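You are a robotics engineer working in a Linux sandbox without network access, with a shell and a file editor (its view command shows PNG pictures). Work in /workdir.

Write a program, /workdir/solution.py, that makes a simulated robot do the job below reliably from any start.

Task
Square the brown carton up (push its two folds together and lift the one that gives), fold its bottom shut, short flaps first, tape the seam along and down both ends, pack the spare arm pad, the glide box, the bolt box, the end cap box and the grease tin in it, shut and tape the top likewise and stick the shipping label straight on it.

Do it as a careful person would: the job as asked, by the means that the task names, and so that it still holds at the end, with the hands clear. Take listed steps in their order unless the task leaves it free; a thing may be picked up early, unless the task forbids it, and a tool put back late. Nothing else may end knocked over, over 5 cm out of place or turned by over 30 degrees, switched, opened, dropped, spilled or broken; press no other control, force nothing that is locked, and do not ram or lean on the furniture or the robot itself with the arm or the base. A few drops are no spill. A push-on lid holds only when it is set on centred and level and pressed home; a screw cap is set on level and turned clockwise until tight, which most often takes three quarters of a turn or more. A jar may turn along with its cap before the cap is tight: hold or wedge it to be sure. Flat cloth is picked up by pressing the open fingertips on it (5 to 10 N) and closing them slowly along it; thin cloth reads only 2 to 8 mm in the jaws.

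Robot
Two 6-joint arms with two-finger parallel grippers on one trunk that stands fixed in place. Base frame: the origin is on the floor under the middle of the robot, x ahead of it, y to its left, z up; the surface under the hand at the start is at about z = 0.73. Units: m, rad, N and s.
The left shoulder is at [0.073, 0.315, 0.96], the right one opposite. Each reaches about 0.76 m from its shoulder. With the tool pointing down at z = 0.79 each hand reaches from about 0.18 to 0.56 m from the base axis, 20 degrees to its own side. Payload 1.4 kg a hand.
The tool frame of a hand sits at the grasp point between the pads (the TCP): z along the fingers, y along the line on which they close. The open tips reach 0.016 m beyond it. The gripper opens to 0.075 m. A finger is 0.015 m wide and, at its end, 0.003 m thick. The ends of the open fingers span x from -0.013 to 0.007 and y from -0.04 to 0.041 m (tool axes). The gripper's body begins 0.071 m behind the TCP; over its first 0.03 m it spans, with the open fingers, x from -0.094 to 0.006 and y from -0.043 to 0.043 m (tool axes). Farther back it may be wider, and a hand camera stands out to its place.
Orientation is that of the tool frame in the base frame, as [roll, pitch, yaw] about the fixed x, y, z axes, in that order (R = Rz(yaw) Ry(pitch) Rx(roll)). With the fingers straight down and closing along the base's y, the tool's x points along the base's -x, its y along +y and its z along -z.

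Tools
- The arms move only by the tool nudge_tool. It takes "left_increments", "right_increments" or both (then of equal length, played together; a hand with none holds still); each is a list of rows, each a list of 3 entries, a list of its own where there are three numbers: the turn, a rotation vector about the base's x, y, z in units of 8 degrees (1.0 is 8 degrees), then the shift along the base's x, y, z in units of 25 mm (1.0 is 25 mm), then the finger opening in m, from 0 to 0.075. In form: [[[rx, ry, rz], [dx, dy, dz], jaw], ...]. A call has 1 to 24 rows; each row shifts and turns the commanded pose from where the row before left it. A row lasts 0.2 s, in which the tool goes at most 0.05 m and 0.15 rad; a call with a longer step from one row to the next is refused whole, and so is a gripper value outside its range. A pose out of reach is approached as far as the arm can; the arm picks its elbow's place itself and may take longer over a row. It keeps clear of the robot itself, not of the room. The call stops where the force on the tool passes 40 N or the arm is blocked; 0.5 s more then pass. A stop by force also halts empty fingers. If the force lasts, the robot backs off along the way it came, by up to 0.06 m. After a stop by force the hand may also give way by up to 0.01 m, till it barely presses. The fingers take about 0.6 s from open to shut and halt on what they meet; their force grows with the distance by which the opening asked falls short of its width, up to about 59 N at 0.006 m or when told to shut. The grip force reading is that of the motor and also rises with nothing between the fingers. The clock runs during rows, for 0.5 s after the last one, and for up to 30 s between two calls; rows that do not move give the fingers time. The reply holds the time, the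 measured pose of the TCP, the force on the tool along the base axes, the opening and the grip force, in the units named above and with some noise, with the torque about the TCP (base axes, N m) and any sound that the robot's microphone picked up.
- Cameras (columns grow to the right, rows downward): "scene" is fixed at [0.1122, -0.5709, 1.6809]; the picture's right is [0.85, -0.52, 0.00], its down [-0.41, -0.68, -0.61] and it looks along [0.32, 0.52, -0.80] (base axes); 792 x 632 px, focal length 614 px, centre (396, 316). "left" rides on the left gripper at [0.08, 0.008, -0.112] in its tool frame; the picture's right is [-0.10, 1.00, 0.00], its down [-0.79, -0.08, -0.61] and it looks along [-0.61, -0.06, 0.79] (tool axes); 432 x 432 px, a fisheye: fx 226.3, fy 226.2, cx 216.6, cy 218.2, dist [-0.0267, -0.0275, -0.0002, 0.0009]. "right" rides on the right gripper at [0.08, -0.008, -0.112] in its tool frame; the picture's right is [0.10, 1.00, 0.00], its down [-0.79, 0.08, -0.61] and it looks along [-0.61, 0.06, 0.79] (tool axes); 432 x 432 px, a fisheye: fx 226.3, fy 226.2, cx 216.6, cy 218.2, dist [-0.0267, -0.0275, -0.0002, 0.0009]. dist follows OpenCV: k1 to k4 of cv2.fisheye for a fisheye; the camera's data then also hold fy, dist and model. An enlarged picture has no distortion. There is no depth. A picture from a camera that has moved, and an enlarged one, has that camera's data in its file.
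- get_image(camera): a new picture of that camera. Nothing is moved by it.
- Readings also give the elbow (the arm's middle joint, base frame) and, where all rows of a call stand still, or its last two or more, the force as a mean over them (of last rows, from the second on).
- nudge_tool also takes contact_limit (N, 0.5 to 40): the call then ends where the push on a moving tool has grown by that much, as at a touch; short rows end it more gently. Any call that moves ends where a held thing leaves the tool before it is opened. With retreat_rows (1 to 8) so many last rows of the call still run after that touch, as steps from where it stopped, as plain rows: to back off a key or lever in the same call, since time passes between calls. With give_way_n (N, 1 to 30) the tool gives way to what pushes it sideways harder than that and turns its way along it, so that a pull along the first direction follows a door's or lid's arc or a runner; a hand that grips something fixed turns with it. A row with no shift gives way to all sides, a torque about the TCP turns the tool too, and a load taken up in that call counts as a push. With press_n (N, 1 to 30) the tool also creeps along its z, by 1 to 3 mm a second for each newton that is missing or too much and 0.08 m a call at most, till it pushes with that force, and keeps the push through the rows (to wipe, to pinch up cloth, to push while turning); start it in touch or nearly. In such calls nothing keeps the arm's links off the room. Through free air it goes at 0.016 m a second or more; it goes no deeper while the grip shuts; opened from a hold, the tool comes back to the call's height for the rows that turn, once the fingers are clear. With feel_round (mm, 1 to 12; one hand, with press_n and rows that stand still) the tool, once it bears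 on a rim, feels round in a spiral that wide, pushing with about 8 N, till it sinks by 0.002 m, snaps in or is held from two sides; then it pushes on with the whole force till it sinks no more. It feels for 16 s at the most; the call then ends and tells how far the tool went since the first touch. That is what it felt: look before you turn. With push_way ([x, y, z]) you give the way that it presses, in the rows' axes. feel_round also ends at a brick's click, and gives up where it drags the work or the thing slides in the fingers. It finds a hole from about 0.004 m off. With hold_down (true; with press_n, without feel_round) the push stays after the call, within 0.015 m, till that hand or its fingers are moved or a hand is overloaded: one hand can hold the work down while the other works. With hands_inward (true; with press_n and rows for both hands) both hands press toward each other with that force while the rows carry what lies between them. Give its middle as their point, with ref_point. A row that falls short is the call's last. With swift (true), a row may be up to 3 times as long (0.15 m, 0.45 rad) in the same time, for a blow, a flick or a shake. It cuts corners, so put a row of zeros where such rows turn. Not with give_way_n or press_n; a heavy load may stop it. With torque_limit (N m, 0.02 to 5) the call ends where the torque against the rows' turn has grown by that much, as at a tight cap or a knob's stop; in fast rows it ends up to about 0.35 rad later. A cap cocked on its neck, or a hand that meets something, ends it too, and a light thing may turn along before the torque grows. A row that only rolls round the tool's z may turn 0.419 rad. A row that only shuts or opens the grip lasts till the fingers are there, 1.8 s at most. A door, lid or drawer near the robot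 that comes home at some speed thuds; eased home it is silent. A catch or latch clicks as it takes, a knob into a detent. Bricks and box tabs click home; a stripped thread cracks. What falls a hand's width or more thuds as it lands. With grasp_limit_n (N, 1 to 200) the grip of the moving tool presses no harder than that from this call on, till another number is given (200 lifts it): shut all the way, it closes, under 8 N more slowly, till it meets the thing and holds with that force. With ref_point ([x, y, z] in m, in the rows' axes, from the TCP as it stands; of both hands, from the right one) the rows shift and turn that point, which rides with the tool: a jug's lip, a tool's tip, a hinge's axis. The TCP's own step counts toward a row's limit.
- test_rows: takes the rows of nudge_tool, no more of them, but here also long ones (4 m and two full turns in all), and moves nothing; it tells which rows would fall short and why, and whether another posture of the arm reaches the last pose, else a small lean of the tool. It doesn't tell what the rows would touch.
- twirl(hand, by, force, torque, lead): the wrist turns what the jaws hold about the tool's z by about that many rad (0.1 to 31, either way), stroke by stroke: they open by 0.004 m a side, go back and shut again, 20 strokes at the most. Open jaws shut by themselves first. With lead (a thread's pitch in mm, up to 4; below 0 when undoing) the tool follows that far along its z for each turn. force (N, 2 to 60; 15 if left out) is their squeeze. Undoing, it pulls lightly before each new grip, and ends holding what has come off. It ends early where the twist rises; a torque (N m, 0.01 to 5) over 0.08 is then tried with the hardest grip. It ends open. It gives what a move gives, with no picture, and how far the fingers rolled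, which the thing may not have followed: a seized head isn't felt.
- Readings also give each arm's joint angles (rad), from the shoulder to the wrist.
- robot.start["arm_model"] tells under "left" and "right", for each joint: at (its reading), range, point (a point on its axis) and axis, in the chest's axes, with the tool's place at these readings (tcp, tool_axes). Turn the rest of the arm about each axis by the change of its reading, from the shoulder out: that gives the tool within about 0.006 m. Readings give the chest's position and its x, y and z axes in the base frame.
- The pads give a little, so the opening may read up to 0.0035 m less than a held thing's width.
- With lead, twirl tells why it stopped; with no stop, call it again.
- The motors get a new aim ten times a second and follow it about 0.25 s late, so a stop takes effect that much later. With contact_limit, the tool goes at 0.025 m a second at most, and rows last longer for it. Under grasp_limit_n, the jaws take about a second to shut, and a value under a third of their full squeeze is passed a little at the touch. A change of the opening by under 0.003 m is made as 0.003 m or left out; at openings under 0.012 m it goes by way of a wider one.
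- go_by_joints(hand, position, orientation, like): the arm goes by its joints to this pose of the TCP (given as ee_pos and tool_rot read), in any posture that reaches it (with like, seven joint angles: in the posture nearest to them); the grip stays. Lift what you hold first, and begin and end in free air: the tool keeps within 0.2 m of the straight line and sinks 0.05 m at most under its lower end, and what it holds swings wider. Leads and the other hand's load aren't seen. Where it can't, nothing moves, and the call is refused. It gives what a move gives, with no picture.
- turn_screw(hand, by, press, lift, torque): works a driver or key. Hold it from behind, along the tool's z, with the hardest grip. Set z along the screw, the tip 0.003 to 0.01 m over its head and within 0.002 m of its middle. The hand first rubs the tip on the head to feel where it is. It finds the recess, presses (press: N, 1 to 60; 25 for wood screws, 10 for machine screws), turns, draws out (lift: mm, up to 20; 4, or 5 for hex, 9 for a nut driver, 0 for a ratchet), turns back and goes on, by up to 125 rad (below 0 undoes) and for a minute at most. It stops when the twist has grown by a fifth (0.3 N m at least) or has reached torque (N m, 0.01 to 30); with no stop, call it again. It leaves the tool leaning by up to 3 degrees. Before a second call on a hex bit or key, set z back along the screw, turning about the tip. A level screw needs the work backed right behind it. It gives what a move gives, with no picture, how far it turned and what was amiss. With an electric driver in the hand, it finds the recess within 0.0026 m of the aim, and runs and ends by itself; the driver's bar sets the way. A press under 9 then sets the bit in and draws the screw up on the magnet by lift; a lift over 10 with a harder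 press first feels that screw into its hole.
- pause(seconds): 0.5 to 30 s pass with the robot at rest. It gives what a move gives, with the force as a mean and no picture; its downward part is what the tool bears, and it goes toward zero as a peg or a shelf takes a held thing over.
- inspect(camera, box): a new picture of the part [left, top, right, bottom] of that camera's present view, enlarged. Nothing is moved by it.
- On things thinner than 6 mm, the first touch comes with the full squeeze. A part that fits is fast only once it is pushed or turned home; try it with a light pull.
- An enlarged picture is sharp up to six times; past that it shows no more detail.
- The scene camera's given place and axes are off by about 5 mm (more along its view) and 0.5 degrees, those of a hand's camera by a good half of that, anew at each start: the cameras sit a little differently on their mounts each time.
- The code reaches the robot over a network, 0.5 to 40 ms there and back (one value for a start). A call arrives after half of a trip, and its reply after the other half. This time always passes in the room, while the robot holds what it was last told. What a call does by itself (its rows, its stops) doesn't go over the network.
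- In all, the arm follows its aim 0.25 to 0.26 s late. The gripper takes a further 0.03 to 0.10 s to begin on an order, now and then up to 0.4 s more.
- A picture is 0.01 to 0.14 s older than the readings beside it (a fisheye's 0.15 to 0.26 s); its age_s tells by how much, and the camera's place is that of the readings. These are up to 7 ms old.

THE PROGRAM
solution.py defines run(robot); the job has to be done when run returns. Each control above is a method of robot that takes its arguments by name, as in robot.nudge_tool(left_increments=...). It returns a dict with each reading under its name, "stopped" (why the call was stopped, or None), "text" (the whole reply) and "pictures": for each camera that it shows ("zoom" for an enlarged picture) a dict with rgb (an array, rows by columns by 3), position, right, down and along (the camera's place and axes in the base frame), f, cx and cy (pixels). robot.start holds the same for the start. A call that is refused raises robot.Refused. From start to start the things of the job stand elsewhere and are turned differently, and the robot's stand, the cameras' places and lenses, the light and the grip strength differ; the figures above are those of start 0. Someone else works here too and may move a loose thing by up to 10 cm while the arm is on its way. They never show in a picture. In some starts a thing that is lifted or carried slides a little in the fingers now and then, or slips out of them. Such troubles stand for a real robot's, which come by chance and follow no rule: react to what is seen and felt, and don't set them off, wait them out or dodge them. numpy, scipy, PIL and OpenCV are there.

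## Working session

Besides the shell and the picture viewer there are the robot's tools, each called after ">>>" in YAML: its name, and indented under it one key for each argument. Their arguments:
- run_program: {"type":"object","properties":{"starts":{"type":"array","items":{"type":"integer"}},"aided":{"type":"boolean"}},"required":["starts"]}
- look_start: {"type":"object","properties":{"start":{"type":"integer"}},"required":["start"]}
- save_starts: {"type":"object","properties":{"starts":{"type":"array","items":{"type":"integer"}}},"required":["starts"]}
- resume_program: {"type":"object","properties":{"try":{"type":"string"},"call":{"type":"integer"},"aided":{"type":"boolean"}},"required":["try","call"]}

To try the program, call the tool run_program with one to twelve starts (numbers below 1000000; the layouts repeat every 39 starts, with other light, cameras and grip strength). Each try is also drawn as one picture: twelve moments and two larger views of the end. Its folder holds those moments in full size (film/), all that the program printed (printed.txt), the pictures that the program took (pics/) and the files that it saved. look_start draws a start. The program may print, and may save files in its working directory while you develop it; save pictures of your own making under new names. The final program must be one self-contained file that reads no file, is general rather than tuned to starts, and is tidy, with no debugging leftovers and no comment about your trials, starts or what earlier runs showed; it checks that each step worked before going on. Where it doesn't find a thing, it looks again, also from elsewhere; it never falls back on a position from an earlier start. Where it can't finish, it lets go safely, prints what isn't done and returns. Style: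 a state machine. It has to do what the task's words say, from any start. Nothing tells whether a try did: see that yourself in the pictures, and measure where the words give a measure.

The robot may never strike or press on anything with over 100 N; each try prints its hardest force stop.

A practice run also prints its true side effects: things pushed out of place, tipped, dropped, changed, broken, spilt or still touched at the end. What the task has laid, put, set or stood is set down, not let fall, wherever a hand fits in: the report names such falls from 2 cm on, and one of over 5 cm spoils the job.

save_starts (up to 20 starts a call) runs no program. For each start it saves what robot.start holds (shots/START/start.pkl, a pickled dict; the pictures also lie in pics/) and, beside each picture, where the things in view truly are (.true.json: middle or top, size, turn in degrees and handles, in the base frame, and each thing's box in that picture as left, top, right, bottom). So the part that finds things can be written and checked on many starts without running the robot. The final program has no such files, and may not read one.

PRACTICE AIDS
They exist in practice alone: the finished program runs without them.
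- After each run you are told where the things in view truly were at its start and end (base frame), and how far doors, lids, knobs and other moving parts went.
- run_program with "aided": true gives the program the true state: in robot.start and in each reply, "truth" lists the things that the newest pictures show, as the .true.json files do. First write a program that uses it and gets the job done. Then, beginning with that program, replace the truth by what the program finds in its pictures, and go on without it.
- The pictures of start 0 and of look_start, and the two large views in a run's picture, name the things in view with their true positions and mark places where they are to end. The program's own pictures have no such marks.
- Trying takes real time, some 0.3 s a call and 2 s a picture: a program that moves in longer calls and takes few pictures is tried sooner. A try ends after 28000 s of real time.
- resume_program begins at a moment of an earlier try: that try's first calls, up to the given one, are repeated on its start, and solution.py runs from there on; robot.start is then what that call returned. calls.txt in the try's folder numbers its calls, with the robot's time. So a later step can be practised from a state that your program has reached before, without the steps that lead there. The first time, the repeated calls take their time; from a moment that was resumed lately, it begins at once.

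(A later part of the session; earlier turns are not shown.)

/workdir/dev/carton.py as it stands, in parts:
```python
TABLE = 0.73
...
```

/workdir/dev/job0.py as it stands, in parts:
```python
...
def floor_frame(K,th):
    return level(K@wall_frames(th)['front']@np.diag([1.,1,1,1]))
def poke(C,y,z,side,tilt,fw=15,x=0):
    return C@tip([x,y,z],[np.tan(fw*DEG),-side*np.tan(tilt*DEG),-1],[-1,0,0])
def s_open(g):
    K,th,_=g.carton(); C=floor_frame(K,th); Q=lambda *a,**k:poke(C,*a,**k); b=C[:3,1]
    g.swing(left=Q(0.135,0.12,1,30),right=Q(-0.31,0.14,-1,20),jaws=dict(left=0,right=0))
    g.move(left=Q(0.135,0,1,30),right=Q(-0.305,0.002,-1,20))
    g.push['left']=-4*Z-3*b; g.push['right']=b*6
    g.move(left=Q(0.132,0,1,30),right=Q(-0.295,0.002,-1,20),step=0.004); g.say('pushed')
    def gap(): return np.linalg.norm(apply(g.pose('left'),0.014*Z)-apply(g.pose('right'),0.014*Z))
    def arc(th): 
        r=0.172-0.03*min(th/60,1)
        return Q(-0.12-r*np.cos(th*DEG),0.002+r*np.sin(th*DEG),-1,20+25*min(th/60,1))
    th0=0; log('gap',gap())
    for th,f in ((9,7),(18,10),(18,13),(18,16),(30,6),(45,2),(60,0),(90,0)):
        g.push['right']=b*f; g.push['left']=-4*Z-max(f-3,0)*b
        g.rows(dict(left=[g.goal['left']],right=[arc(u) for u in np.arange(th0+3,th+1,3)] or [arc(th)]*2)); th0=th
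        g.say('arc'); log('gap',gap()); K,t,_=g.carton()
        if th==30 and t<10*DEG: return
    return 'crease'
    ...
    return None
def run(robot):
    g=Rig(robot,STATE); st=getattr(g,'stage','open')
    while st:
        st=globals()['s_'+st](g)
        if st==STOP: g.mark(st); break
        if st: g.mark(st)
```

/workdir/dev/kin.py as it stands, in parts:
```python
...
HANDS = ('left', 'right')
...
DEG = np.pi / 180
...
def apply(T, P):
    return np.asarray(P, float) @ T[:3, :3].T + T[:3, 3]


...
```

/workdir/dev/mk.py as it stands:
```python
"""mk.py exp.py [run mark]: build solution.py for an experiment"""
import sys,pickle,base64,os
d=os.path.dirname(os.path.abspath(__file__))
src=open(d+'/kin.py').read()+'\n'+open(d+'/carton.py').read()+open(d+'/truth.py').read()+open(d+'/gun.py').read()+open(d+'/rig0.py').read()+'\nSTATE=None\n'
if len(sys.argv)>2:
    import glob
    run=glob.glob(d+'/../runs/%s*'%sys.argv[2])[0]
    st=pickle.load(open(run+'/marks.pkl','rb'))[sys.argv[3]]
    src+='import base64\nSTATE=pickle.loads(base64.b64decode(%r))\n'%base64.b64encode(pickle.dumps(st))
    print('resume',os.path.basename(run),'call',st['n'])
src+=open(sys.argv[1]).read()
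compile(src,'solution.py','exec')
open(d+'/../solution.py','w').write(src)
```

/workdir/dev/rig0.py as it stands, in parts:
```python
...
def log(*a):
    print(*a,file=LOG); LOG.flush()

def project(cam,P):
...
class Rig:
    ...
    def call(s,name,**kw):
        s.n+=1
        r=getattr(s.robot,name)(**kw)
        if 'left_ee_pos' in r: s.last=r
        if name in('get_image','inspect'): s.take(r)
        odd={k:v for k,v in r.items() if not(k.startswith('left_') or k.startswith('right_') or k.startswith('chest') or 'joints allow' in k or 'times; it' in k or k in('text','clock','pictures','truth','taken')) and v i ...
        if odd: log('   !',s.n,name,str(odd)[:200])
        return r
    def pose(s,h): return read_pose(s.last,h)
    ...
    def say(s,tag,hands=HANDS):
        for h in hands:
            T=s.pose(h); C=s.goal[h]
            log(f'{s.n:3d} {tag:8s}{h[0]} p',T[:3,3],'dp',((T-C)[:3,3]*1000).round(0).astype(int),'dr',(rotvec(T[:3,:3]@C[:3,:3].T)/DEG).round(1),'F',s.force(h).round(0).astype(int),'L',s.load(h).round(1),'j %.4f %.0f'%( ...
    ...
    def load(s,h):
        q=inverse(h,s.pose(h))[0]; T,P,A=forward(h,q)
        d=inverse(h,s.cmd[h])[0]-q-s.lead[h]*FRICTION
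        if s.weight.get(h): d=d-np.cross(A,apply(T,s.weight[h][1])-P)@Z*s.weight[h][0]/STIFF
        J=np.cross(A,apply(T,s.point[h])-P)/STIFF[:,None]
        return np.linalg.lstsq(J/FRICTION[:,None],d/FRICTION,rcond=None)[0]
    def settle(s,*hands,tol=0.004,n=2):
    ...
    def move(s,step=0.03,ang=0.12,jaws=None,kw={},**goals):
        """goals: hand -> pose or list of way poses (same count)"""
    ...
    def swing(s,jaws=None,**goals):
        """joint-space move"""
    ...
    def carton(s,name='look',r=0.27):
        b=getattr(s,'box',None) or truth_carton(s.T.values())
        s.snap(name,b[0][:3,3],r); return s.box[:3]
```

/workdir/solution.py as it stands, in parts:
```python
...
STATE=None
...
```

```bash
cd /workdir; Q=1 dev/v 3 0.7
```

```text
/workdir/runs/018_start5
```

View /workdir/view/m.png

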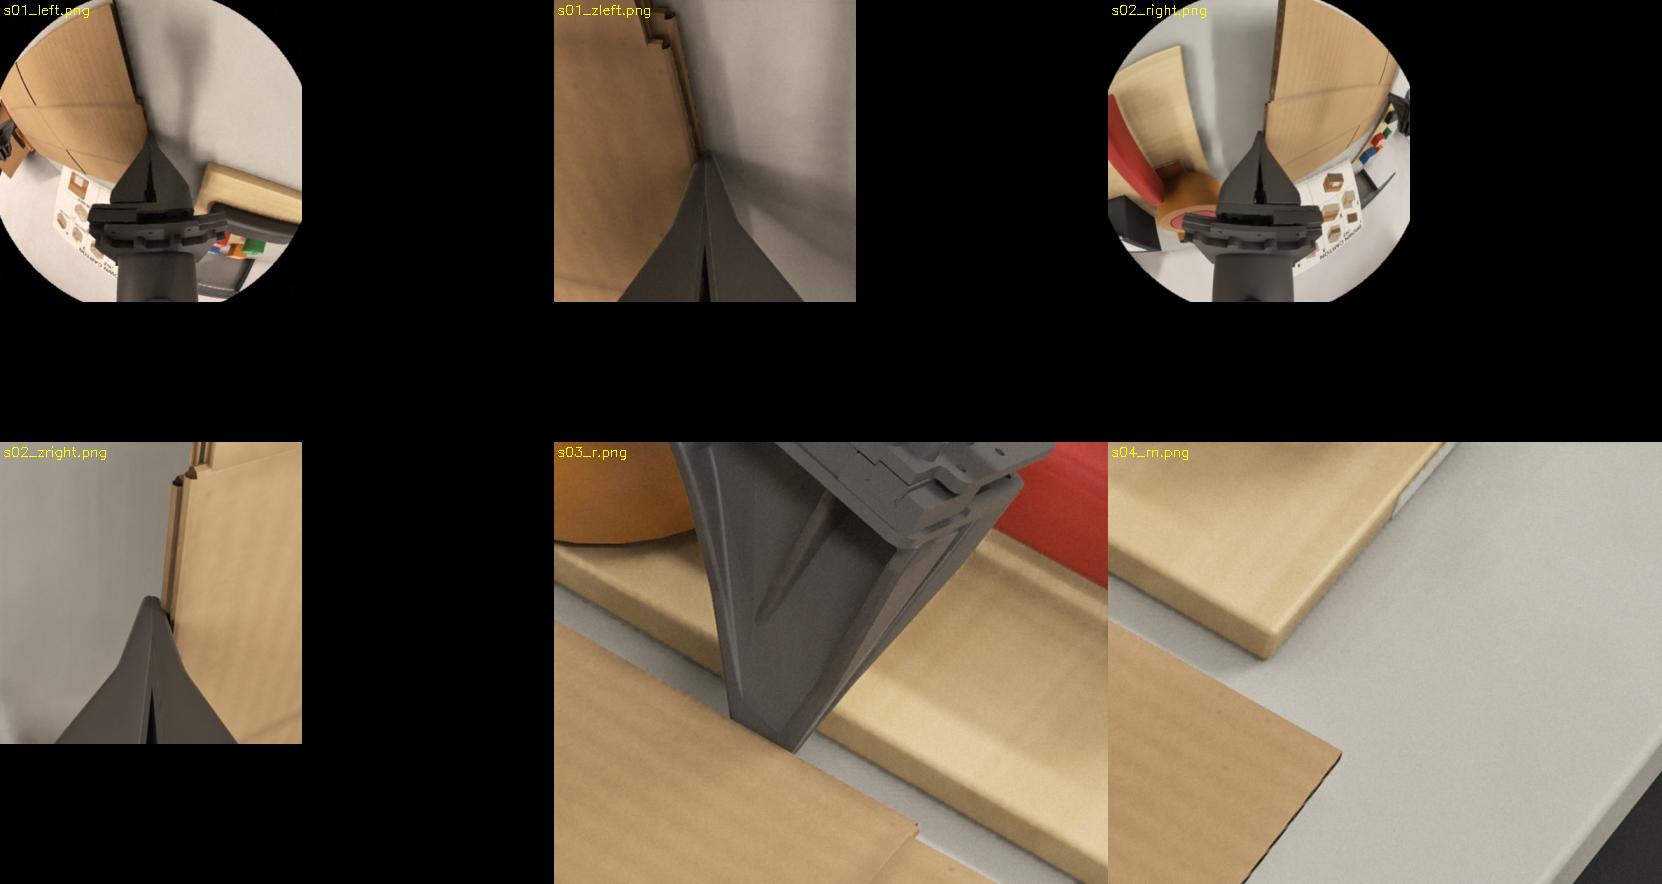

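```bash
cd /workdir
python3 - <<'E'
s=open('/workdir/dev/job0.py').read()
open('/workdir/dev/e8.py','w').write(s[:s.index('def s_open')]+'''
def run(robot):
    g=Rig(robot,STATE)
    def gap(): return np.linalg.norm(apply(g.pose('left'),0.014*Z)-apply(g.pose('right'),0.014*Z))
    first=1
    for lz,lt,rz,rt in ((0,30,0.006,25),(0,30,0.009,25),(0,30,0.012,25),(0.003,30,0.003,25),(0.003,30,0.009,25),(0,10,0.003,8),(0,30,0.003,5),(0,5,0.003,25)):
        K,th,_=g.carton(); C=floor_frame(K,th); Q=lambda *a,**k:poke(C,*a,**k); b=C[:3,1]
        if first: g.swing(left=Q(0.135,0.12,1,30),right=Q(-0.31,0.14,-1,20),jaws=dict(left=0,right=0)); first=0
        g.move(left=Q(0.137,0.02,1,lt),right=Q(-0.31,0.02,-1,rt))
        g.move(left=Q(0.137,lz+0.001,1,lt),right=Q(-0.31,rz,-1,rt),step=0.01); g.settle(*HANDS)
        g.move(left=Q(0.127,lz+0.001,1,lt),right=Q(-0.296,rz,-1,rt),step=0.005)
        dn=-3*Z*(lz==0)
        g.push['left']=dn-6*b; g.push['right']=b*6
        g.move(left=g.goal['left'],right=[g.goal['right']]*3); g0=gap()
        log('trial',lz,lt,rz,rt,'tips',*[round(1000*(apply(g.pose(h),0.016*Z)[2]-TABLE),1) for h in HANDS])
        for f,dz in ((7,0.03),(13,0.04)):
            g.push['left']=dn-f*b; g.push['right']=b*f
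            g.move(left=g.goal['left'],right=Q(-0.294,rz+dz,-1,rt),step=0.008); K,t,_=g.carton(); log('   F',f,'open %.1f'%(t/DEG),'gap %.1f'%(1000*(gap()-g0)))
        g.push['left']=dn-4*b; g.push['right']=b*4
        g.move(left=g.goal['left'],right=Q(-0.296,rz,-1,rt),step=0.01)
        g.push['left']=0*Z; g.push['right']=0*Z
        g.move(left=Q(0.137,0.004,1,lt),right=Q(-0.31,0.004,-1,rt),step=0.005)
''')
E
python3 dev/mk.py dev/e8.py
```

```text
(no output)
```

>>> run_program:
  starts: [5]
  aided: true

```text
start 5: the program ran to its end; ended at 124 s after 105 calls; force stops 1, the hardest at 46 N; side effects: packing board was pushed out of place; tape gun is still touched; picture: runs/019_start5/film.png
truly, at the start (base frame, m): brown carton middle [0.44, 0.025, 0.732], turned -90.0 degrees; spare arm pad middle [0.52, 0.318, 0.754], turned 90.0 degrees; brown carton inside top [0.395, 0.025, 0.818], turned -90.0 degrees; glide box middle [0.73, 0.278, 0.761], turned 90.0 degrees; bolt box middle [0.635, 0.273, 0.757], turned 90.0 degrees; end cap box middle [0.73, 0.373, 0.759], turned 180.0 degrees; grease tin middle [0.625, 0.368, 0.757], turned 90.0 degrees; shipping label middle [0.535, -0.515, 0.817], turned -90.0 degrees; brown carton back bottom flap middle [0.346, -0.145, 0.742], turned to 0.0 degrees (shut 90.0, open 0.0); brown carton front bottom flap middle [0.346, 0.025, 0.732], turned to 0.0 degrees (shut 90.0, open 0.0); brown carton back wall middle [0.44, -0.145, 0.742], turned to 178.0 degrees (shut 90.0, open 0.0); brown carton left bottom flap middle [0.35, 0.06, 0.739], turned to 0.0 degrees (shut 90.0, open 0.0); brown carton left wall middle [0.44, 0.06, 0.739], turned to 2.0 degrees (shut 90.0, open 0.0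); brown carton back top flap middle [0.534, -0.145, 0.742], turned to 0.0 degrees (shut 90.0, open 0.0); brown carton front top flap middle [0.534, 0.025, 0.732], turned to 0.0 degrees (shut 90.0, open 0.0); brown carton left top flap middle [0.53, 0.06, 0.739], turned to 0.0 degrees (shut 90.0, open 0.0)
truly, at the end (base frame, m): brown carton middle [0.412, -0.052, 0.732], turned -91.0 degrees; spare arm pad middle [0.52, 0.318, 0.754], turned 90.0 degrees; brown carton inside top [0.368, -0.051, 0.818], turned -91.0 degrees; glide box middle [0.73, 0.278, 0.761], turned 90.0 degrees; bolt box middle [0.635, 0.273, 0.757], turned 90.0 degrees; end cap box middle [0.73, 0.373, 0.759], turned 180.0 degrees; grease tin middle [0.625, 0.368, 0.757], turned 90.0 degrees; shipping label middle [0.542, -0.58, 0.817], turned -79.0 degrees; brown carton right wall middle [0.409, -0.257, 0.735], turned to 2.0 degrees (shut 90.0, open 0.0); brown carton left wall middle [0.413, -0.017, 0.739], turned to 2.0 degrees (shut 90.0, open 0.0); brown carton back wall middle [0.409, -0.222, 0.742], turned to 178.0 degrees (shut 90.0, open 0.0); brown carton right bottom flap middle [0.319, -0.256, 0.735], turned to 0.0 degrees (shut 90.0, open 0.0); brown carton left bottom flap middle [0.323, -0.015, 0.739], turned to 0.0 degrees (shut 90.0, open 0.0); brown carton left top flap middle [0.503, -0.018, 0.739], turned to 0.0 degrees (shut 90.0, open 0.0); red tape gun middle [0.505, -0.449, 0.771], turned 15.0 degrees; brown carton back top flap middle [0.503, -0.223, 0.742], turned to -0.0 degrees (shut 90.0, open 0.0)
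truly, parts that move: brown carton back bottom flap turns from 90 (shut) to 0 (open) degrees: 0 at the start, 0 to 0 on the way, 0 at the end; brown carton front bottom flap turns from 90 (shut) to 0 (open) degrees: 0 at the start, 0 to 0 on the way, 0 at the end; brown carton back wall turns from 90 (shut) to 0 (open) degrees: 178 at the start, 178 to 178 on the way, 178 at the end; brown carton left bottom flap turns from 90 (shut) to 0 (open) degrees: 0 at the start, 0 to 0 on the way, 0 at the end; brown carton left wall turns from 90 (shut) to 0 (open) degrees: 2 at the start, 2 to 2 on the way, 2 at the end; brown carton back top flap turns from 90 (shut) to 0 (open) degrees: 0 at the start, 0 to 0 on the way, -0 at the end; brown carton front top flap turns from 90 (shut) to 0 (open) degrees: 0 at the start, 0 to 0 on the way, 0 at the end; brown carton left top flap turns from 90 (shut) to 0 (open) degrees: 0 at the start, 0 to 0 on the way, 0 at the end
```

```bash
cd /workdir; grep -v _look $(ls -d runs/0* | tail -1)/log.txt
```

```text
trial 0 30 0.006 25 tips 1.7 7.5
   F 7 open 2.0 gap -0.9
   F 13 open 2.0 gap -4.2
trial 0 30 0.009 25 tips 1.6 9.2
   F 7 open 2.0 gap -0.6
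   F 13 open 2.0 gap -3.9
trial 0 30 0.012 25 tips 1.7 13.2
   F 7 open 2.0 gap -7.1
   ! 37 nudge_tool {'stopped': 'stopped in row 4 (left hand): the force on the tool passed its limit at 46 N (the readings are from after the stop); the commanded pose is now the measured one', 'stops so far': '1, the h
   F 13 open 2.0 gap -70.7
   ! 39 nudge_tool {'stops so far': '1, the hardest at 46 N'}
   ! 40 nudge_tool {'stops so far': '1, the hardest at 46 N'}
   ! 42 nudge_tool {'stops so far': '1, the hardest at 46 N'}
   ! 43 nudge_tool {'stops so far': '1, the hardest at 46 N'}
   ! 44 nudge_tool {'stops so far': '1, the hardest at 46 N'}
   ! 45 nudge_tool {'stops so far': '1, the hardest at 46 N'}
   ! 46 nudge_tool {'stops so far': '1, the hardest at 46 N'}
   ! 47 nudge_tool {'stops so far': '1, the hardest at 46 N'}
trial 0.003 30 0.003 25 tips 13.0 15.7
   ! 48 nudge_tool {'stops so far': '1, the hardest at 46 N'}
   F 7 open 2.0 gap -32.0
   ! 50 nudge_tool {'stops so far': '1, the hardest at 46 N'}
   F 13 open 2.0 gap -85.5
   ! 52 nudge_tool {'stops so far': '1, the hardest at 46 N'}
   ! 53 nudge_tool {'stops so far': '1, the hardest at 46 N'}
   ! 55 nudge_tool {'stops so far': '1, the hardest at 46 N'}
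   ! 56 nudge_tool {'stops so far': '1, the hardest at 46 N'}
   ! 57 nudge_tool {'stops so far': '1, the hardest at 46 N'}
   ! 58 nudge_tool {'stops so far': '1, the hardest at 46 N'}
   ! 59 nudge_tool {'stops so far': '1, the hardest at 46 N'}
   ! 60 nudge_tool {'stops so far': '1, the hardest at 46 N'}
trial 0.003 30 0.009 25 tips 9.8 10.7
   ! 61 nudge_tool {'stops so far': '1, the hardest at 46 N'}
   F 7 open 2.0 gap 5.0
   ! 63 nudge_tool {'stops so far': '1, the hardest at 46 N'}
   F 13 open 2.0 gap -12.1
   ! 65 nudge_tool {'stops so far': '1, the hardest at 46 N'}
   ! 66 nudge_tool {'stops so far': '1, the hardest at 46 N'}
   ! 68 nudge_tool {'stops so far': '1, the hardest at 46 N'}
   ! 69 nudge_tool {'stops so far': '1, the hardest at 46 N'}
   ! 70 nudge_tool {'stops so far': '1, the hardest at 46 N'}
   ! 71 nudge_tool {'stops so far': '1, the hardest at 46 N'}
   ! 72 nudge_tool {'stops so far': '1, the hardest at 46 N'}
   ! 73 nudge_tool {'stops so far': '1, the hardest at 46 N'}
trial 0 10 0.003 8 tips 0.3 7.9
   ! 74 nudge_tool {'stops so far': '1, the hardest at 46 N'}
   F 7 open 2.0 gap -1.0
   ! 76 nudge_tool {'stops so far': '1, the hardest at 46 N'}
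   F 13 open 2.0 gap -19.6
   ! 78 nudge_tool {'stops so far': '1, the hardest at 46 N'}
   ! 79 nudge_tool {'stops so far': '1, the hardest at 46 N'}
   ! 81 nudge_tool {'stops so far': '1, the hardest at 46 N'}
   ! 82 nudge_tool {'stops so far': '1, the hardest at 46 N'}
   ! 83 nudge_tool {'stops so far': '1, the hardest at 46 N'}
   ! 84 nudge_tool {'stops so far': '1, the hardest at 46 N'}
   ! 85 nudge_tool {'stops so far': '1, the hardest at 46 N'}
   ! 86 nudge_tool {'stops so far': '1, the hardest at 46 N'}
trial 0 30 0.003 5 tips 2.1 1.1
   ! 87 nudge_tool {'stops so far': '1, the hardest at 46 N'}
   F 7 open 2.0 gap -27.2
   ! 89 nudge_tool {'stops so far': '1, the hardest at 46 N'}
   F 13 open 2.0 gap -31.0
   ! 91 nudge_tool {'stops so far': '1, the hardest at 46 N'}
   ! 92 nudge_tool {'stops so far': '1, the hardest at 46 N'}
   ! 94 nudge_tool {'stops so far': '1, the hardest at 46 N'}
   ! 95 nudge_tool {'stops so far': '1, the hardest at 46 N'}
   ! 96 nudge_tool {'stops so far': '1, the hardest at 46 N'}
   ! 97 nudge_tool {'stops so far': '1, the hardest at 46 N'}
   ! 98 nudge_tool {'stops so far': '1, the hardest at 46 N'}
   ! 99 nudge_tool {'stops so far': '1, the hardest at 46 N'}
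trial 0 5 0.003 25 tips 3.2 4.2
   ! 100 nudge_tool {'stops so far': '1, the hardest at 46 N'}
   F 7 open 2.0 gap -2.0
   ! 102 nudge_tool {'stops so far': '1, the hardest at 46 N'}
   F 13 open 2.0 gap -6.3
   ! 104 nudge_tool {'stops so far': '1, the hardest at 46 N'}
   ! 105 nudge_tool {'stops so far': '1, the hardest at 46 N'}
```

```bash
cd /workdir
sed -i "s/or 'joints allow' in k/or 'stops so far' in k or 'joints allow' in k/" dev/rig0.py
python3 - <<'E'
s=open('/workdir/dev/job0.py').read()
open('/workdir/dev/e8.py','w').write(s[:s.index('def s_open')]+'''
def run(robot):
    g=Rig(robot,STATE)
    def gap(): return np.linalg.norm(apply(g.pose('left'),0.014*Z)-apply(g.pose('right'),0.014*Z))
    first=1
    for lt,rz,rt,fs in ((20,0.002,15,(8,14,20,26)),(35,0.005,40,(8,14)),(35,0.008,40,(8,14)),(35,0.011,40,(8,14))):
        K,th,_=g.carton(); C=floor_frame(K,th); Q=lambda *a,**k:poke(C,*a,fw=0,x=-0.025,**k); b=C[:3,1]
        if first: g.swing(left=Q(0.135,0.12,1,30),right=Q(-0.31,0.14,-1,20),jaws=dict(left=0,right=0)); first=0
        g.move(left=Q(0.15,0.02,1,lt),right=Q(-0.31,0.02,-1,rt))
        g.move(left=Q(0.15,0.001,1,lt),right=Q(-0.31,rz,-1,rt),step=0.01); g.settle(*HANDS)
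        o=0.02 if lt==20 else 0
        g.move(left=Q(0.127+o,0.001,1,lt),right=Q(-0.296+o,rz,-1,rt),step=0.005)
        dn=-4*Z
        g.push['left']=dn-4*b; g.push['right']=b*6
        g.move(left=g.goal['left'],right=[g.goal['right']]*3); g0=gap()
        log('trial',lt,rz,rt,'tips',*[round(1000*(apply(g.pose(h),0.016*Z)[2]-TABLE),1) for h in HANDS])
        for f in fs:
            g.push['left']=dn-(f-2)*b; g.push['right']=b*f
            g.move(left=g.goal['left'],right=Q(-0.294+o,rz+0.03,-1,rt),step=0.008); K,t,_=g.carton(); log('   F',f,g.load('right').round(1),'open %.1f'%(t/DEG),'gap %.1f'%(1000*(gap()-g0)))
            if t>4*DEG or gap()-g0<-0.015: break
        g.push['left']=dn-2*b; g.push['right']=b*4
        g.move(left=g.goal['left'],right=Q(-0.296+o,rz,-1,rt),step=0.01)
        g.push['left']=0*Z; g.push['right']=0*Z
        g.move(left=Q(0.14+o,0.004,1,lt),right=Q(-0.31+o,0.004,-1,rt),step=0.005)
''')
E
python3 dev/mk.py dev/e8.py
```

```text
(no output)
```

>>> run_program:
  starts: [5]
  aided: true

```text
start 5: the program ran to its end; ended at 66 s after 57 calls; force stops 0; side effects: order board is still touched; picture: runs/020_start5/film.png
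truly, at the start (base frame, m): brown carton middle [0.44, 0.025, 0.732], turned -90.0 degrees; spare arm pad middle [0.52, 0.318, 0.754], turned 90.0 degrees; brown carton inside top [0.395, 0.025, 0.818], turned -90.0 degrees; glide box middle [0.73, 0.278, 0.761], turned 90.0 degrees; bolt box middle [0.635, 0.273, 0.757], turned 90.0 degrees; end cap box middle [0.73, 0.373, 0.759], turned 180.0 degrees; grease tin middle [0.625, 0.368, 0.757], turned 90.0 degrees; shipping label middle [0.535, -0.515, 0.817], turned -90.0 degrees; brown carton back bottom flap middle [0.346, -0.145, 0.742], turned to 0.0 degrees (shut 90.0, open 0.0); brown carton front bottom flap middle [0.346, 0.025, 0.732], turned to 0.0 degrees (shut 90.0, open 0.0); brown carton back wall middle [0.44, -0.145, 0.742], turned to 178.0 degrees (shut 90.0, open 0.0); brown carton left bottom flap middle [0.35, 0.06, 0.739], turned to 0.0 degrees (shut 90.0, open 0.0); brown carton left wall middle [0.44, 0.06, 0.739], turned to 2.0 degrees (shut 90.0, open 0.0); brown carton back top flap middle [0.534, -0.145, 0.742], turned to 0.0 degrees (shut 90.0, open 0.0); brown carton front top flap middle [0.534, 0.025, 0.732], turned to 0.0 degrees (shut 90.0, open 0.0); brown carton left top flap middle [0.53, 0.06, 0.739], turned to 0.0 degrees (shut 90.0, open 0.0)
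truly, at the end (base frame, m): brown carton middle [0.443, 0.073, 0.732], turned -97.0 degrees; spare arm pad middle [0.517, 0.302, 0.754], turned 93.0 degrees; brown carton inside top [0.399, 0.078, 0.818], turned -97.0 degrees; glide box middle [0.729, 0.274, 0.761], turned 93.0 degrees; bolt box middle [0.635, 0.264, 0.757], turned 93.0 degrees; end cap box middle [0.723, 0.369, 0.759], turned -177.0 degrees; grease tin middle [0.619, 0.358, 0.757], turned 93.0 degrees; shipping label middle [0.535, -0.515, 0.817], turned -90.0 degrees; brown carton left wall middle [0.447, 0.108, 0.739], turned to 2.0 degrees (shut 90.0, open 0.0); brown carton right wall middle [0.418, -0.131, 0.735], turned to 2.0 degrees (shut 90.0, open 0.0); brown carton left bottom flap middle [0.358, 0.119, 0.739], turned to 0.0 degrees (shut 90.0, open 0.0); brown carton right bottom flap middle [0.329, -0.12, 0.735], turned to -0.0 degrees (shut 90.0, open 0.0); brown carton back wall middle [0.423, -0.096, 0.742], turned to 178.0 degrees (shut 90.0, open 0.0); brown carton front bottom flap middle [0.35, 0.084, 0.732], turned to 0.0 degrees (shut 90.0, open 0.0); brown carton left top flap middle [0.536, 0.097, 0.739], turned to 0.0 degrees (shut 90.0, open 0.0); brown carton back bottom flap middle [0.329, -0.084, 0.742], turned to 0.0 degrees (shut 90.0, open 0.0)
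truly, parts that move: brown carton back bottom flap turns from 90 (shut) to 0 (open) degrees: 0 at the start, 0 to 0 on the way, 0 at the end; brown carton front bottom flap turns from 90 (shut) to 0 (open) degrees: 0 at the start, 0 to 0 on the way, 0 at the end; brown carton back wall turns from 90 (shut) to 0 (open) degrees: 178 at the start, 177.9 to 178 on the way, 178 at the end; brown carton left bottom flap turns from 90 (shut) to 0 (open) degrees: 0 at the start, 0 to 0 on the way, 0 at the end; brown carton left wall turns from 90 (shut) to 0 (open) degrees: 2 at the start, 2 to 2.1 on the way, 2 at the end; brown carton back top flap turns from 90 (shut) to 0 (open) degrees: 0 at the start, 0 to 0 on the way, 0 at the end; brown carton front top flap turns from 90 (shut) to 0 (open) degrees: 0 at the start, 0 to 0.3 on the way, 0.3 at the end; brown carton left top flap turns from 90 (shut) to 0 (open) degrees: 0 at the start, 0 to 0 on the way, 0 at the end
```

```bash
cd /workdir; grep -v _look $(ls -d runs/0* | tail -1)/log.txt
```

```text
trial 20 0.002 15 tips 1.5 3.8
   F 8 [0.6 4.1 5. ] open 2.0 gap -1.5
   F 14 [0.7 9.7 4.6] open 2.0 gap -5.1
   F 20 [ 0.8 15.5  4.3] open 2.0 gap -8.4
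   F 26 [ 0.7 21.   4.4] open 2.0 gap -12.0
trial 35 0.005 40 tips 3.6 9.3
   F 8 [0.7 1.6 2.6] open 2.0 gap -2.4
   F 14 [1.4 7.6 2.2] open 2.0 gap -5.2
trial 35 0.008 40 tips 3.5 13.2
   F 8 [0.1 0.8 0.9] open 2.1 gap -11.9
   F 14 [0.8 6.6 1. ] open 2.1 gap -14.4
trial 35 0.011 40 tips 4.5 8.6
   F 8 [0.9 5.6 0.7] open 2.0 gap -7.8
   F 14 [ 1.6 11.1  0.7] open 2.0 gap -11.0
```

```bash
cd /workdir; python3 - <<'E'
s=open('/workdir/dev/job0.py').read()
open('/workdir/dev/e8.py','w').write(s[:s.index('def s_open')]+'''
def run(robot):
    g=Rig(robot,STATE)
    P=lambda h:apply(g.pose(h),0.016*Z)
    def gap(): return np.linalg.norm(P('left')-P('right'))
    def zoom(h):
        p=g.call('get_image',camera=h)['pictures'][h]; u=project(p,P(h))[0]; g.k+=1
        r=g.call('inspect',camera=h,box=[int(u[0]-36),int(u[1]-46),int(u[0]+36),int(u[1]+26)]); cv2.imwrite('s%02d_z%s.png'%(g.k,h),r['pictures']['zoom']['rgb'][:,:,::-1])
    first=1
    for lt,up,rt in ((40,0.006,40),(40,0.004,40),(40,0.008,40)):
        K,th,_=g.carton(); C=floor_frame(K,th); Q=lambda *a,**k:poke(C,*a,fw=0,x=-0.03,**k); b=C[:3,1]
        if first: g.swing(left=Q(0.135,0.12,1,30),right=Q(-0.31,0.14,-1,20),jaws=dict(left=0,right=0)); first=0
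        g.move(left=Q(0.135,0.02,1,lt),right=Q(-0.31,0.02,-1,rt))
        g.move(left=Q(0.135,-0.003,1,lt),right=Q(-0.31,-0.003,-1,rt),step=0.01)
        z0={h:P(h)[2]-TABLE for h in HANDS}; g.say('touch')
        rz=z0['right']+up; g.move(right=Q(-0.31,rz,-1,rt)); g.settle('right',tol=0.002,n=3)
        y=-0.29; g.move(right=Q(y,rz,-1,rt),step=0.005)
        log('trial',lt,up,rt,'touch',z0,'up',round(1000*(P('right')[2]-TABLE-z0['right']),1))
        dn=-4*Z; g.push['left']=dn-3*b; g.push['right']=b*4
        g.move(left=g.goal['left'],right=[Q(-0.28,rz+0.004,-1,rt)],step=0.003); g0=gap(); g.say('touch'); zoom('left'); zoom('right')
        for f in (8,12,16,20,25):
            g.push['left']=dn-f*b; g.push['right']=b*f
            g.move(left=g.goal['left'],right=Q(-0.28,rz+0.03,-1,rt),step=0.008); K,t,_=g.carton(); log('   F',f,g.load('right').round(1),'open %.1f'%(t/DEG),'gap %.1f'%(1000*(gap()-g0)),'tilt %.1f'%(K[2,1]/DEG))
            if t>4*DEG or gap()-g0<-0.025: break
        zoom('right')
        g.push['left']=dn-2*b; g.push['right']=b*2
        g.move(left=g.goal['left'],right=Q(-0.285,rz,-1,rt),step=0.01)
        g.push['left']=0*Z; g.push['right']=0*Z
        g.move(left=Q(0.14,0.004,1,lt),right=Q(-0.31,0.004,-1,rt),step=0.005); g.bias['right']*=0
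''')
E
python3 dev/mk.py dev/e8.py
```

```text
(no output)
```

>>> run_program:
  starts: [5]
  aided: true

```text
start 5: the program ran to its end; ended at 58 s after 64 calls; force stops 0; side effects: packing board is still touched; picture: runs/021_start5/film.png
truly, at the start (base frame, m): brown carton middle [0.44, 0.025, 0.732], turned -90.0 degrees; spare arm pad middle [0.52, 0.318, 0.754], turned 90.0 degrees; brown carton inside top [0.395, 0.025, 0.818], turned -90.0 degrees; glide box middle [0.73, 0.278, 0.761], turned 90.0 degrees; bolt box middle [0.635, 0.273, 0.757], turned 90.0 degrees; end cap box middle [0.73, 0.373, 0.759], turned 180.0 degrees; grease tin middle [0.625, 0.368, 0.757], turned 90.0 degrees; shipping label middle [0.535, -0.515, 0.817], turned -90.0 degrees; brown carton back bottom flap middle [0.346, -0.145, 0.742], turned to 0.0 degrees (shut 90.0, open 0.0); brown carton front bottom flap middle [0.346, 0.025, 0.732], turned to 0.0 degrees (shut 90.0, open 0.0); brown carton back wall middle [0.44, -0.145, 0.742], turned to 178.0 degrees (shut 90.0, open 0.0); brown carton left bottom flap middle [0.35, 0.06, 0.739], turned to 0.0 degrees (shut 90.0, open 0.0); brown carton left wall middle [0.44, 0.06, 0.739], turned to 2.0 degrees (shut 90.0, open 0.0); brown carton back top flap middle [0.534, -0.145, 0.742], turned to 0.0 degrees (shut 90.0, open 0.0); brown carton front top flap middle [0.534, 0.025, 0.732], turned to 0.0 degrees (shut 90.0, open 0.0); brown carton left top flap middle [0.53, 0.06, 0.739], turned to 0.0 degrees (shut 90.0, open 0.0)
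truly, at the end (base frame, m): brown carton middle [0.435, -0.01, 0.732], turned -85.0 degrees; spare arm pad middle [0.52, 0.318, 0.754], turned 90.0 degrees; brown carton inside top [0.39, -0.014, 0.818], turned -85.0 degrees; glide box middle [0.73, 0.278, 0.761], turned 90.0 degrees; bolt box middle [0.635, 0.273, 0.757], turned 90.0 degrees; end cap box middle [0.73, 0.373, 0.759], turned 180.0 degrees; grease tin middle [0.625, 0.368, 0.757], turned 90.0 degrees; shipping label middle [0.535, -0.515, 0.817], turned -90.0 degrees; brown carton right wall middle [0.453, -0.214, 0.735], turned to 2.0 degrees (shut 90.0, open 0.0); brown carton right bottom flap middle [0.363, -0.222, 0.735], turned to -0.0 degrees (shut 90.0, open 0.0); brown carton left wall middle [0.431, 0.025, 0.739], turned to 2.0 degrees (shut 90.0, open 0.0); brown carton left bottom flap middle [0.342, 0.017, 0.739], turned to 0.0 degrees (shut 90.0, open 0.0); brown carton back wall middle [0.449, -0.179, 0.742], turned to 178.0 degrees (shut 90.0, open 0.0); red tape gun middle [0.551, -0.373, 0.771], turned 11.0 degrees; brown carton back bottom flap middle [0.356, -0.187, 0.742], turned to 0.0 degrees (shut 90.0, open 0.0); packing board middle [0.52, -0.445, 0.736], turned -90.0 degrees
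truly, parts that move: brown carton back bottom flap turns from 90 (shut) to 0 (open) degrees: 0 at the start, 0 to 0 on the way, 0 at the end; brown carton front bottom flap turns from 90 (shut) to 0 (open) degrees: 0 at the start, 0 to 0 on the way, 0 at the end; brown carton back wall turns from 90 (shut) to 0 (open) degrees: 178 at the start, 178 to 178 on the way, 178 at the end; brown carton left bottom flap turns from 90 (shut) to 0 (open) degrees: 0 at the start, 0 to 0 on the way, 0 at the end; brown carton left wall turns from 90 (shut) to 0 (open) degrees: 2 at the start, 2 to 2 on the way, 2 at the end; brown carton back top flap turns from 90 (shut) to 0 (open) degrees: 0 at the start, 0 to 0 on the way, 0 at the end; brown carton front top flap turns from 90 (shut) to 0 (open) degrees: 0 at the start, 0 to 0 on the way, 0 at the end; brown carton left top flap turns from 90 (shut) to 0 (open) degrees: 0 at the start, 0 to 0 on the way, 0 at the end
```

```bash
cd /workdir; dev/v 3 0.7 's*_z*.png' | grep -v _look
```

```text
/workdir/runs/021_start5
  4 touch   l p [0.406 0.171 0.746] dp [-4  0  6] dr [-1.   0.9  0.3] F [-5  1  6] L [ 0.4 -1.6 -2.8] j 0.0000 39
  4 touch   r p [ 0.427 -0.296  0.765] dp [17  0 26] dr [ 1.8 -4.8  0.7] F [-8  3 14] L [-0.7  1.7 -5.9] j 0.0000 36
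trial 40 0.006 40 touch {'left': np.float64(0.0034260855689681735), 'right': np.float64(0.02361491839905805)} up 4.4
 10 touch   l p [0.405 0.17  0.745] dp [-5 -1  6] dr [-1.3  1.1  0.2] F [-2  4  9] L [ 0.5 -4.4 -6.8] j 0.0000 39
 10 touch   r p [ 0.407 -0.251  0.78 ] dp [-3 15  4] dr [ 3.   1.3 -0.1] F [ 7 -4 -4] L [ 0.1 -0.1  0.7] j 0.0000 36
   F 8 [ 0.  -0.4  0.7] open 2.0 gap -18.2 tilt 0.0
   F 12 [-0.5 -0.3  0.4] open 2.0 gap -48.9 tilt 0.0
 25 touch   l p [0.396 0.154 0.745] dp [-7 -2  6] dr [-0.7  1.5 -0.1] F [-4  2  7] L [ 1.2  0.1 -1.1] j 0.0000 40
 25 touch   r p [ 0.422 -0.311  0.759] dp [ 3 -2 20] dr [-0.3 -0.6  0.4] F [-9  5 12] L [ 1.1  1.2 -3.4] j 0.0000 36
trial 40 0.004 40 touch {'left': np.float64(0.002955650257262743), 'right': np.float64(0.01708712599997886)} up 0.8
 31 touch   l p [0.395 0.154 0.745] dp [-7 -3  6] dr [-0.7  1.9  0.3] F [-5  4 11] L [ 1.2 -2.9 -5.2] j 0.0000 39
 31 touch   r p [ 0.411 -0.264  0.77 ] dp [-7 15  3] dr [ 3.3  2.  -0.2] F [ 7 -4 -4] L [ 0.2 -0.1  0.8] j 0.0000 36
   F 8 [0.1 0.2 0.1] open 2.0 gap -14.8 tilt 0.0
   F 12 [-0.2  0.1  0.2] open 2.0 gap -48.6 tilt 0.0
 46 touch   l p [0.388 0.141 0.745] dp [-7  0  5] dr [-0.1  1.3  0.1] F [-6  2  9] L [ 1.1 -0.3 -0.8] j 0.0000 39
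 46 touch   r p [ 0.433 -0.324  0.757] dp [ 4 -1 18] dr [ 0.1 -1.3  0.7] F [-10   4  11] L [ 0.6  1.  -2.9] j 0.0000 36
trial 40 0.008 40 touch {'left': np.float64(0.0023512714309238403), 'right': np.float64(0.015140990028225998)} up 8.4
 52 touch   l p [0.387 0.141 0.744] dp [-8 -1  5] dr [-0.2  1.5  0.2] F [-6  6 13] L [ 1.2 -3.1 -4.8] j 0.0000 39
 52 touch   r p [ 0.421 -0.278  0.775] dp [-6 15  5] dr [ 3.3  1.8 -0.3] F [ 8 -4 -4] L [ 0.3 -0.   0.7] j 0.0000 37
   F 8 [0.2 0.1 0.6] open 2.0 gap -13.9 tilt 0.0
   F 12 [-0.2  0.1  0.3] open 2.0 gap -46.5 tilt 0.0
```

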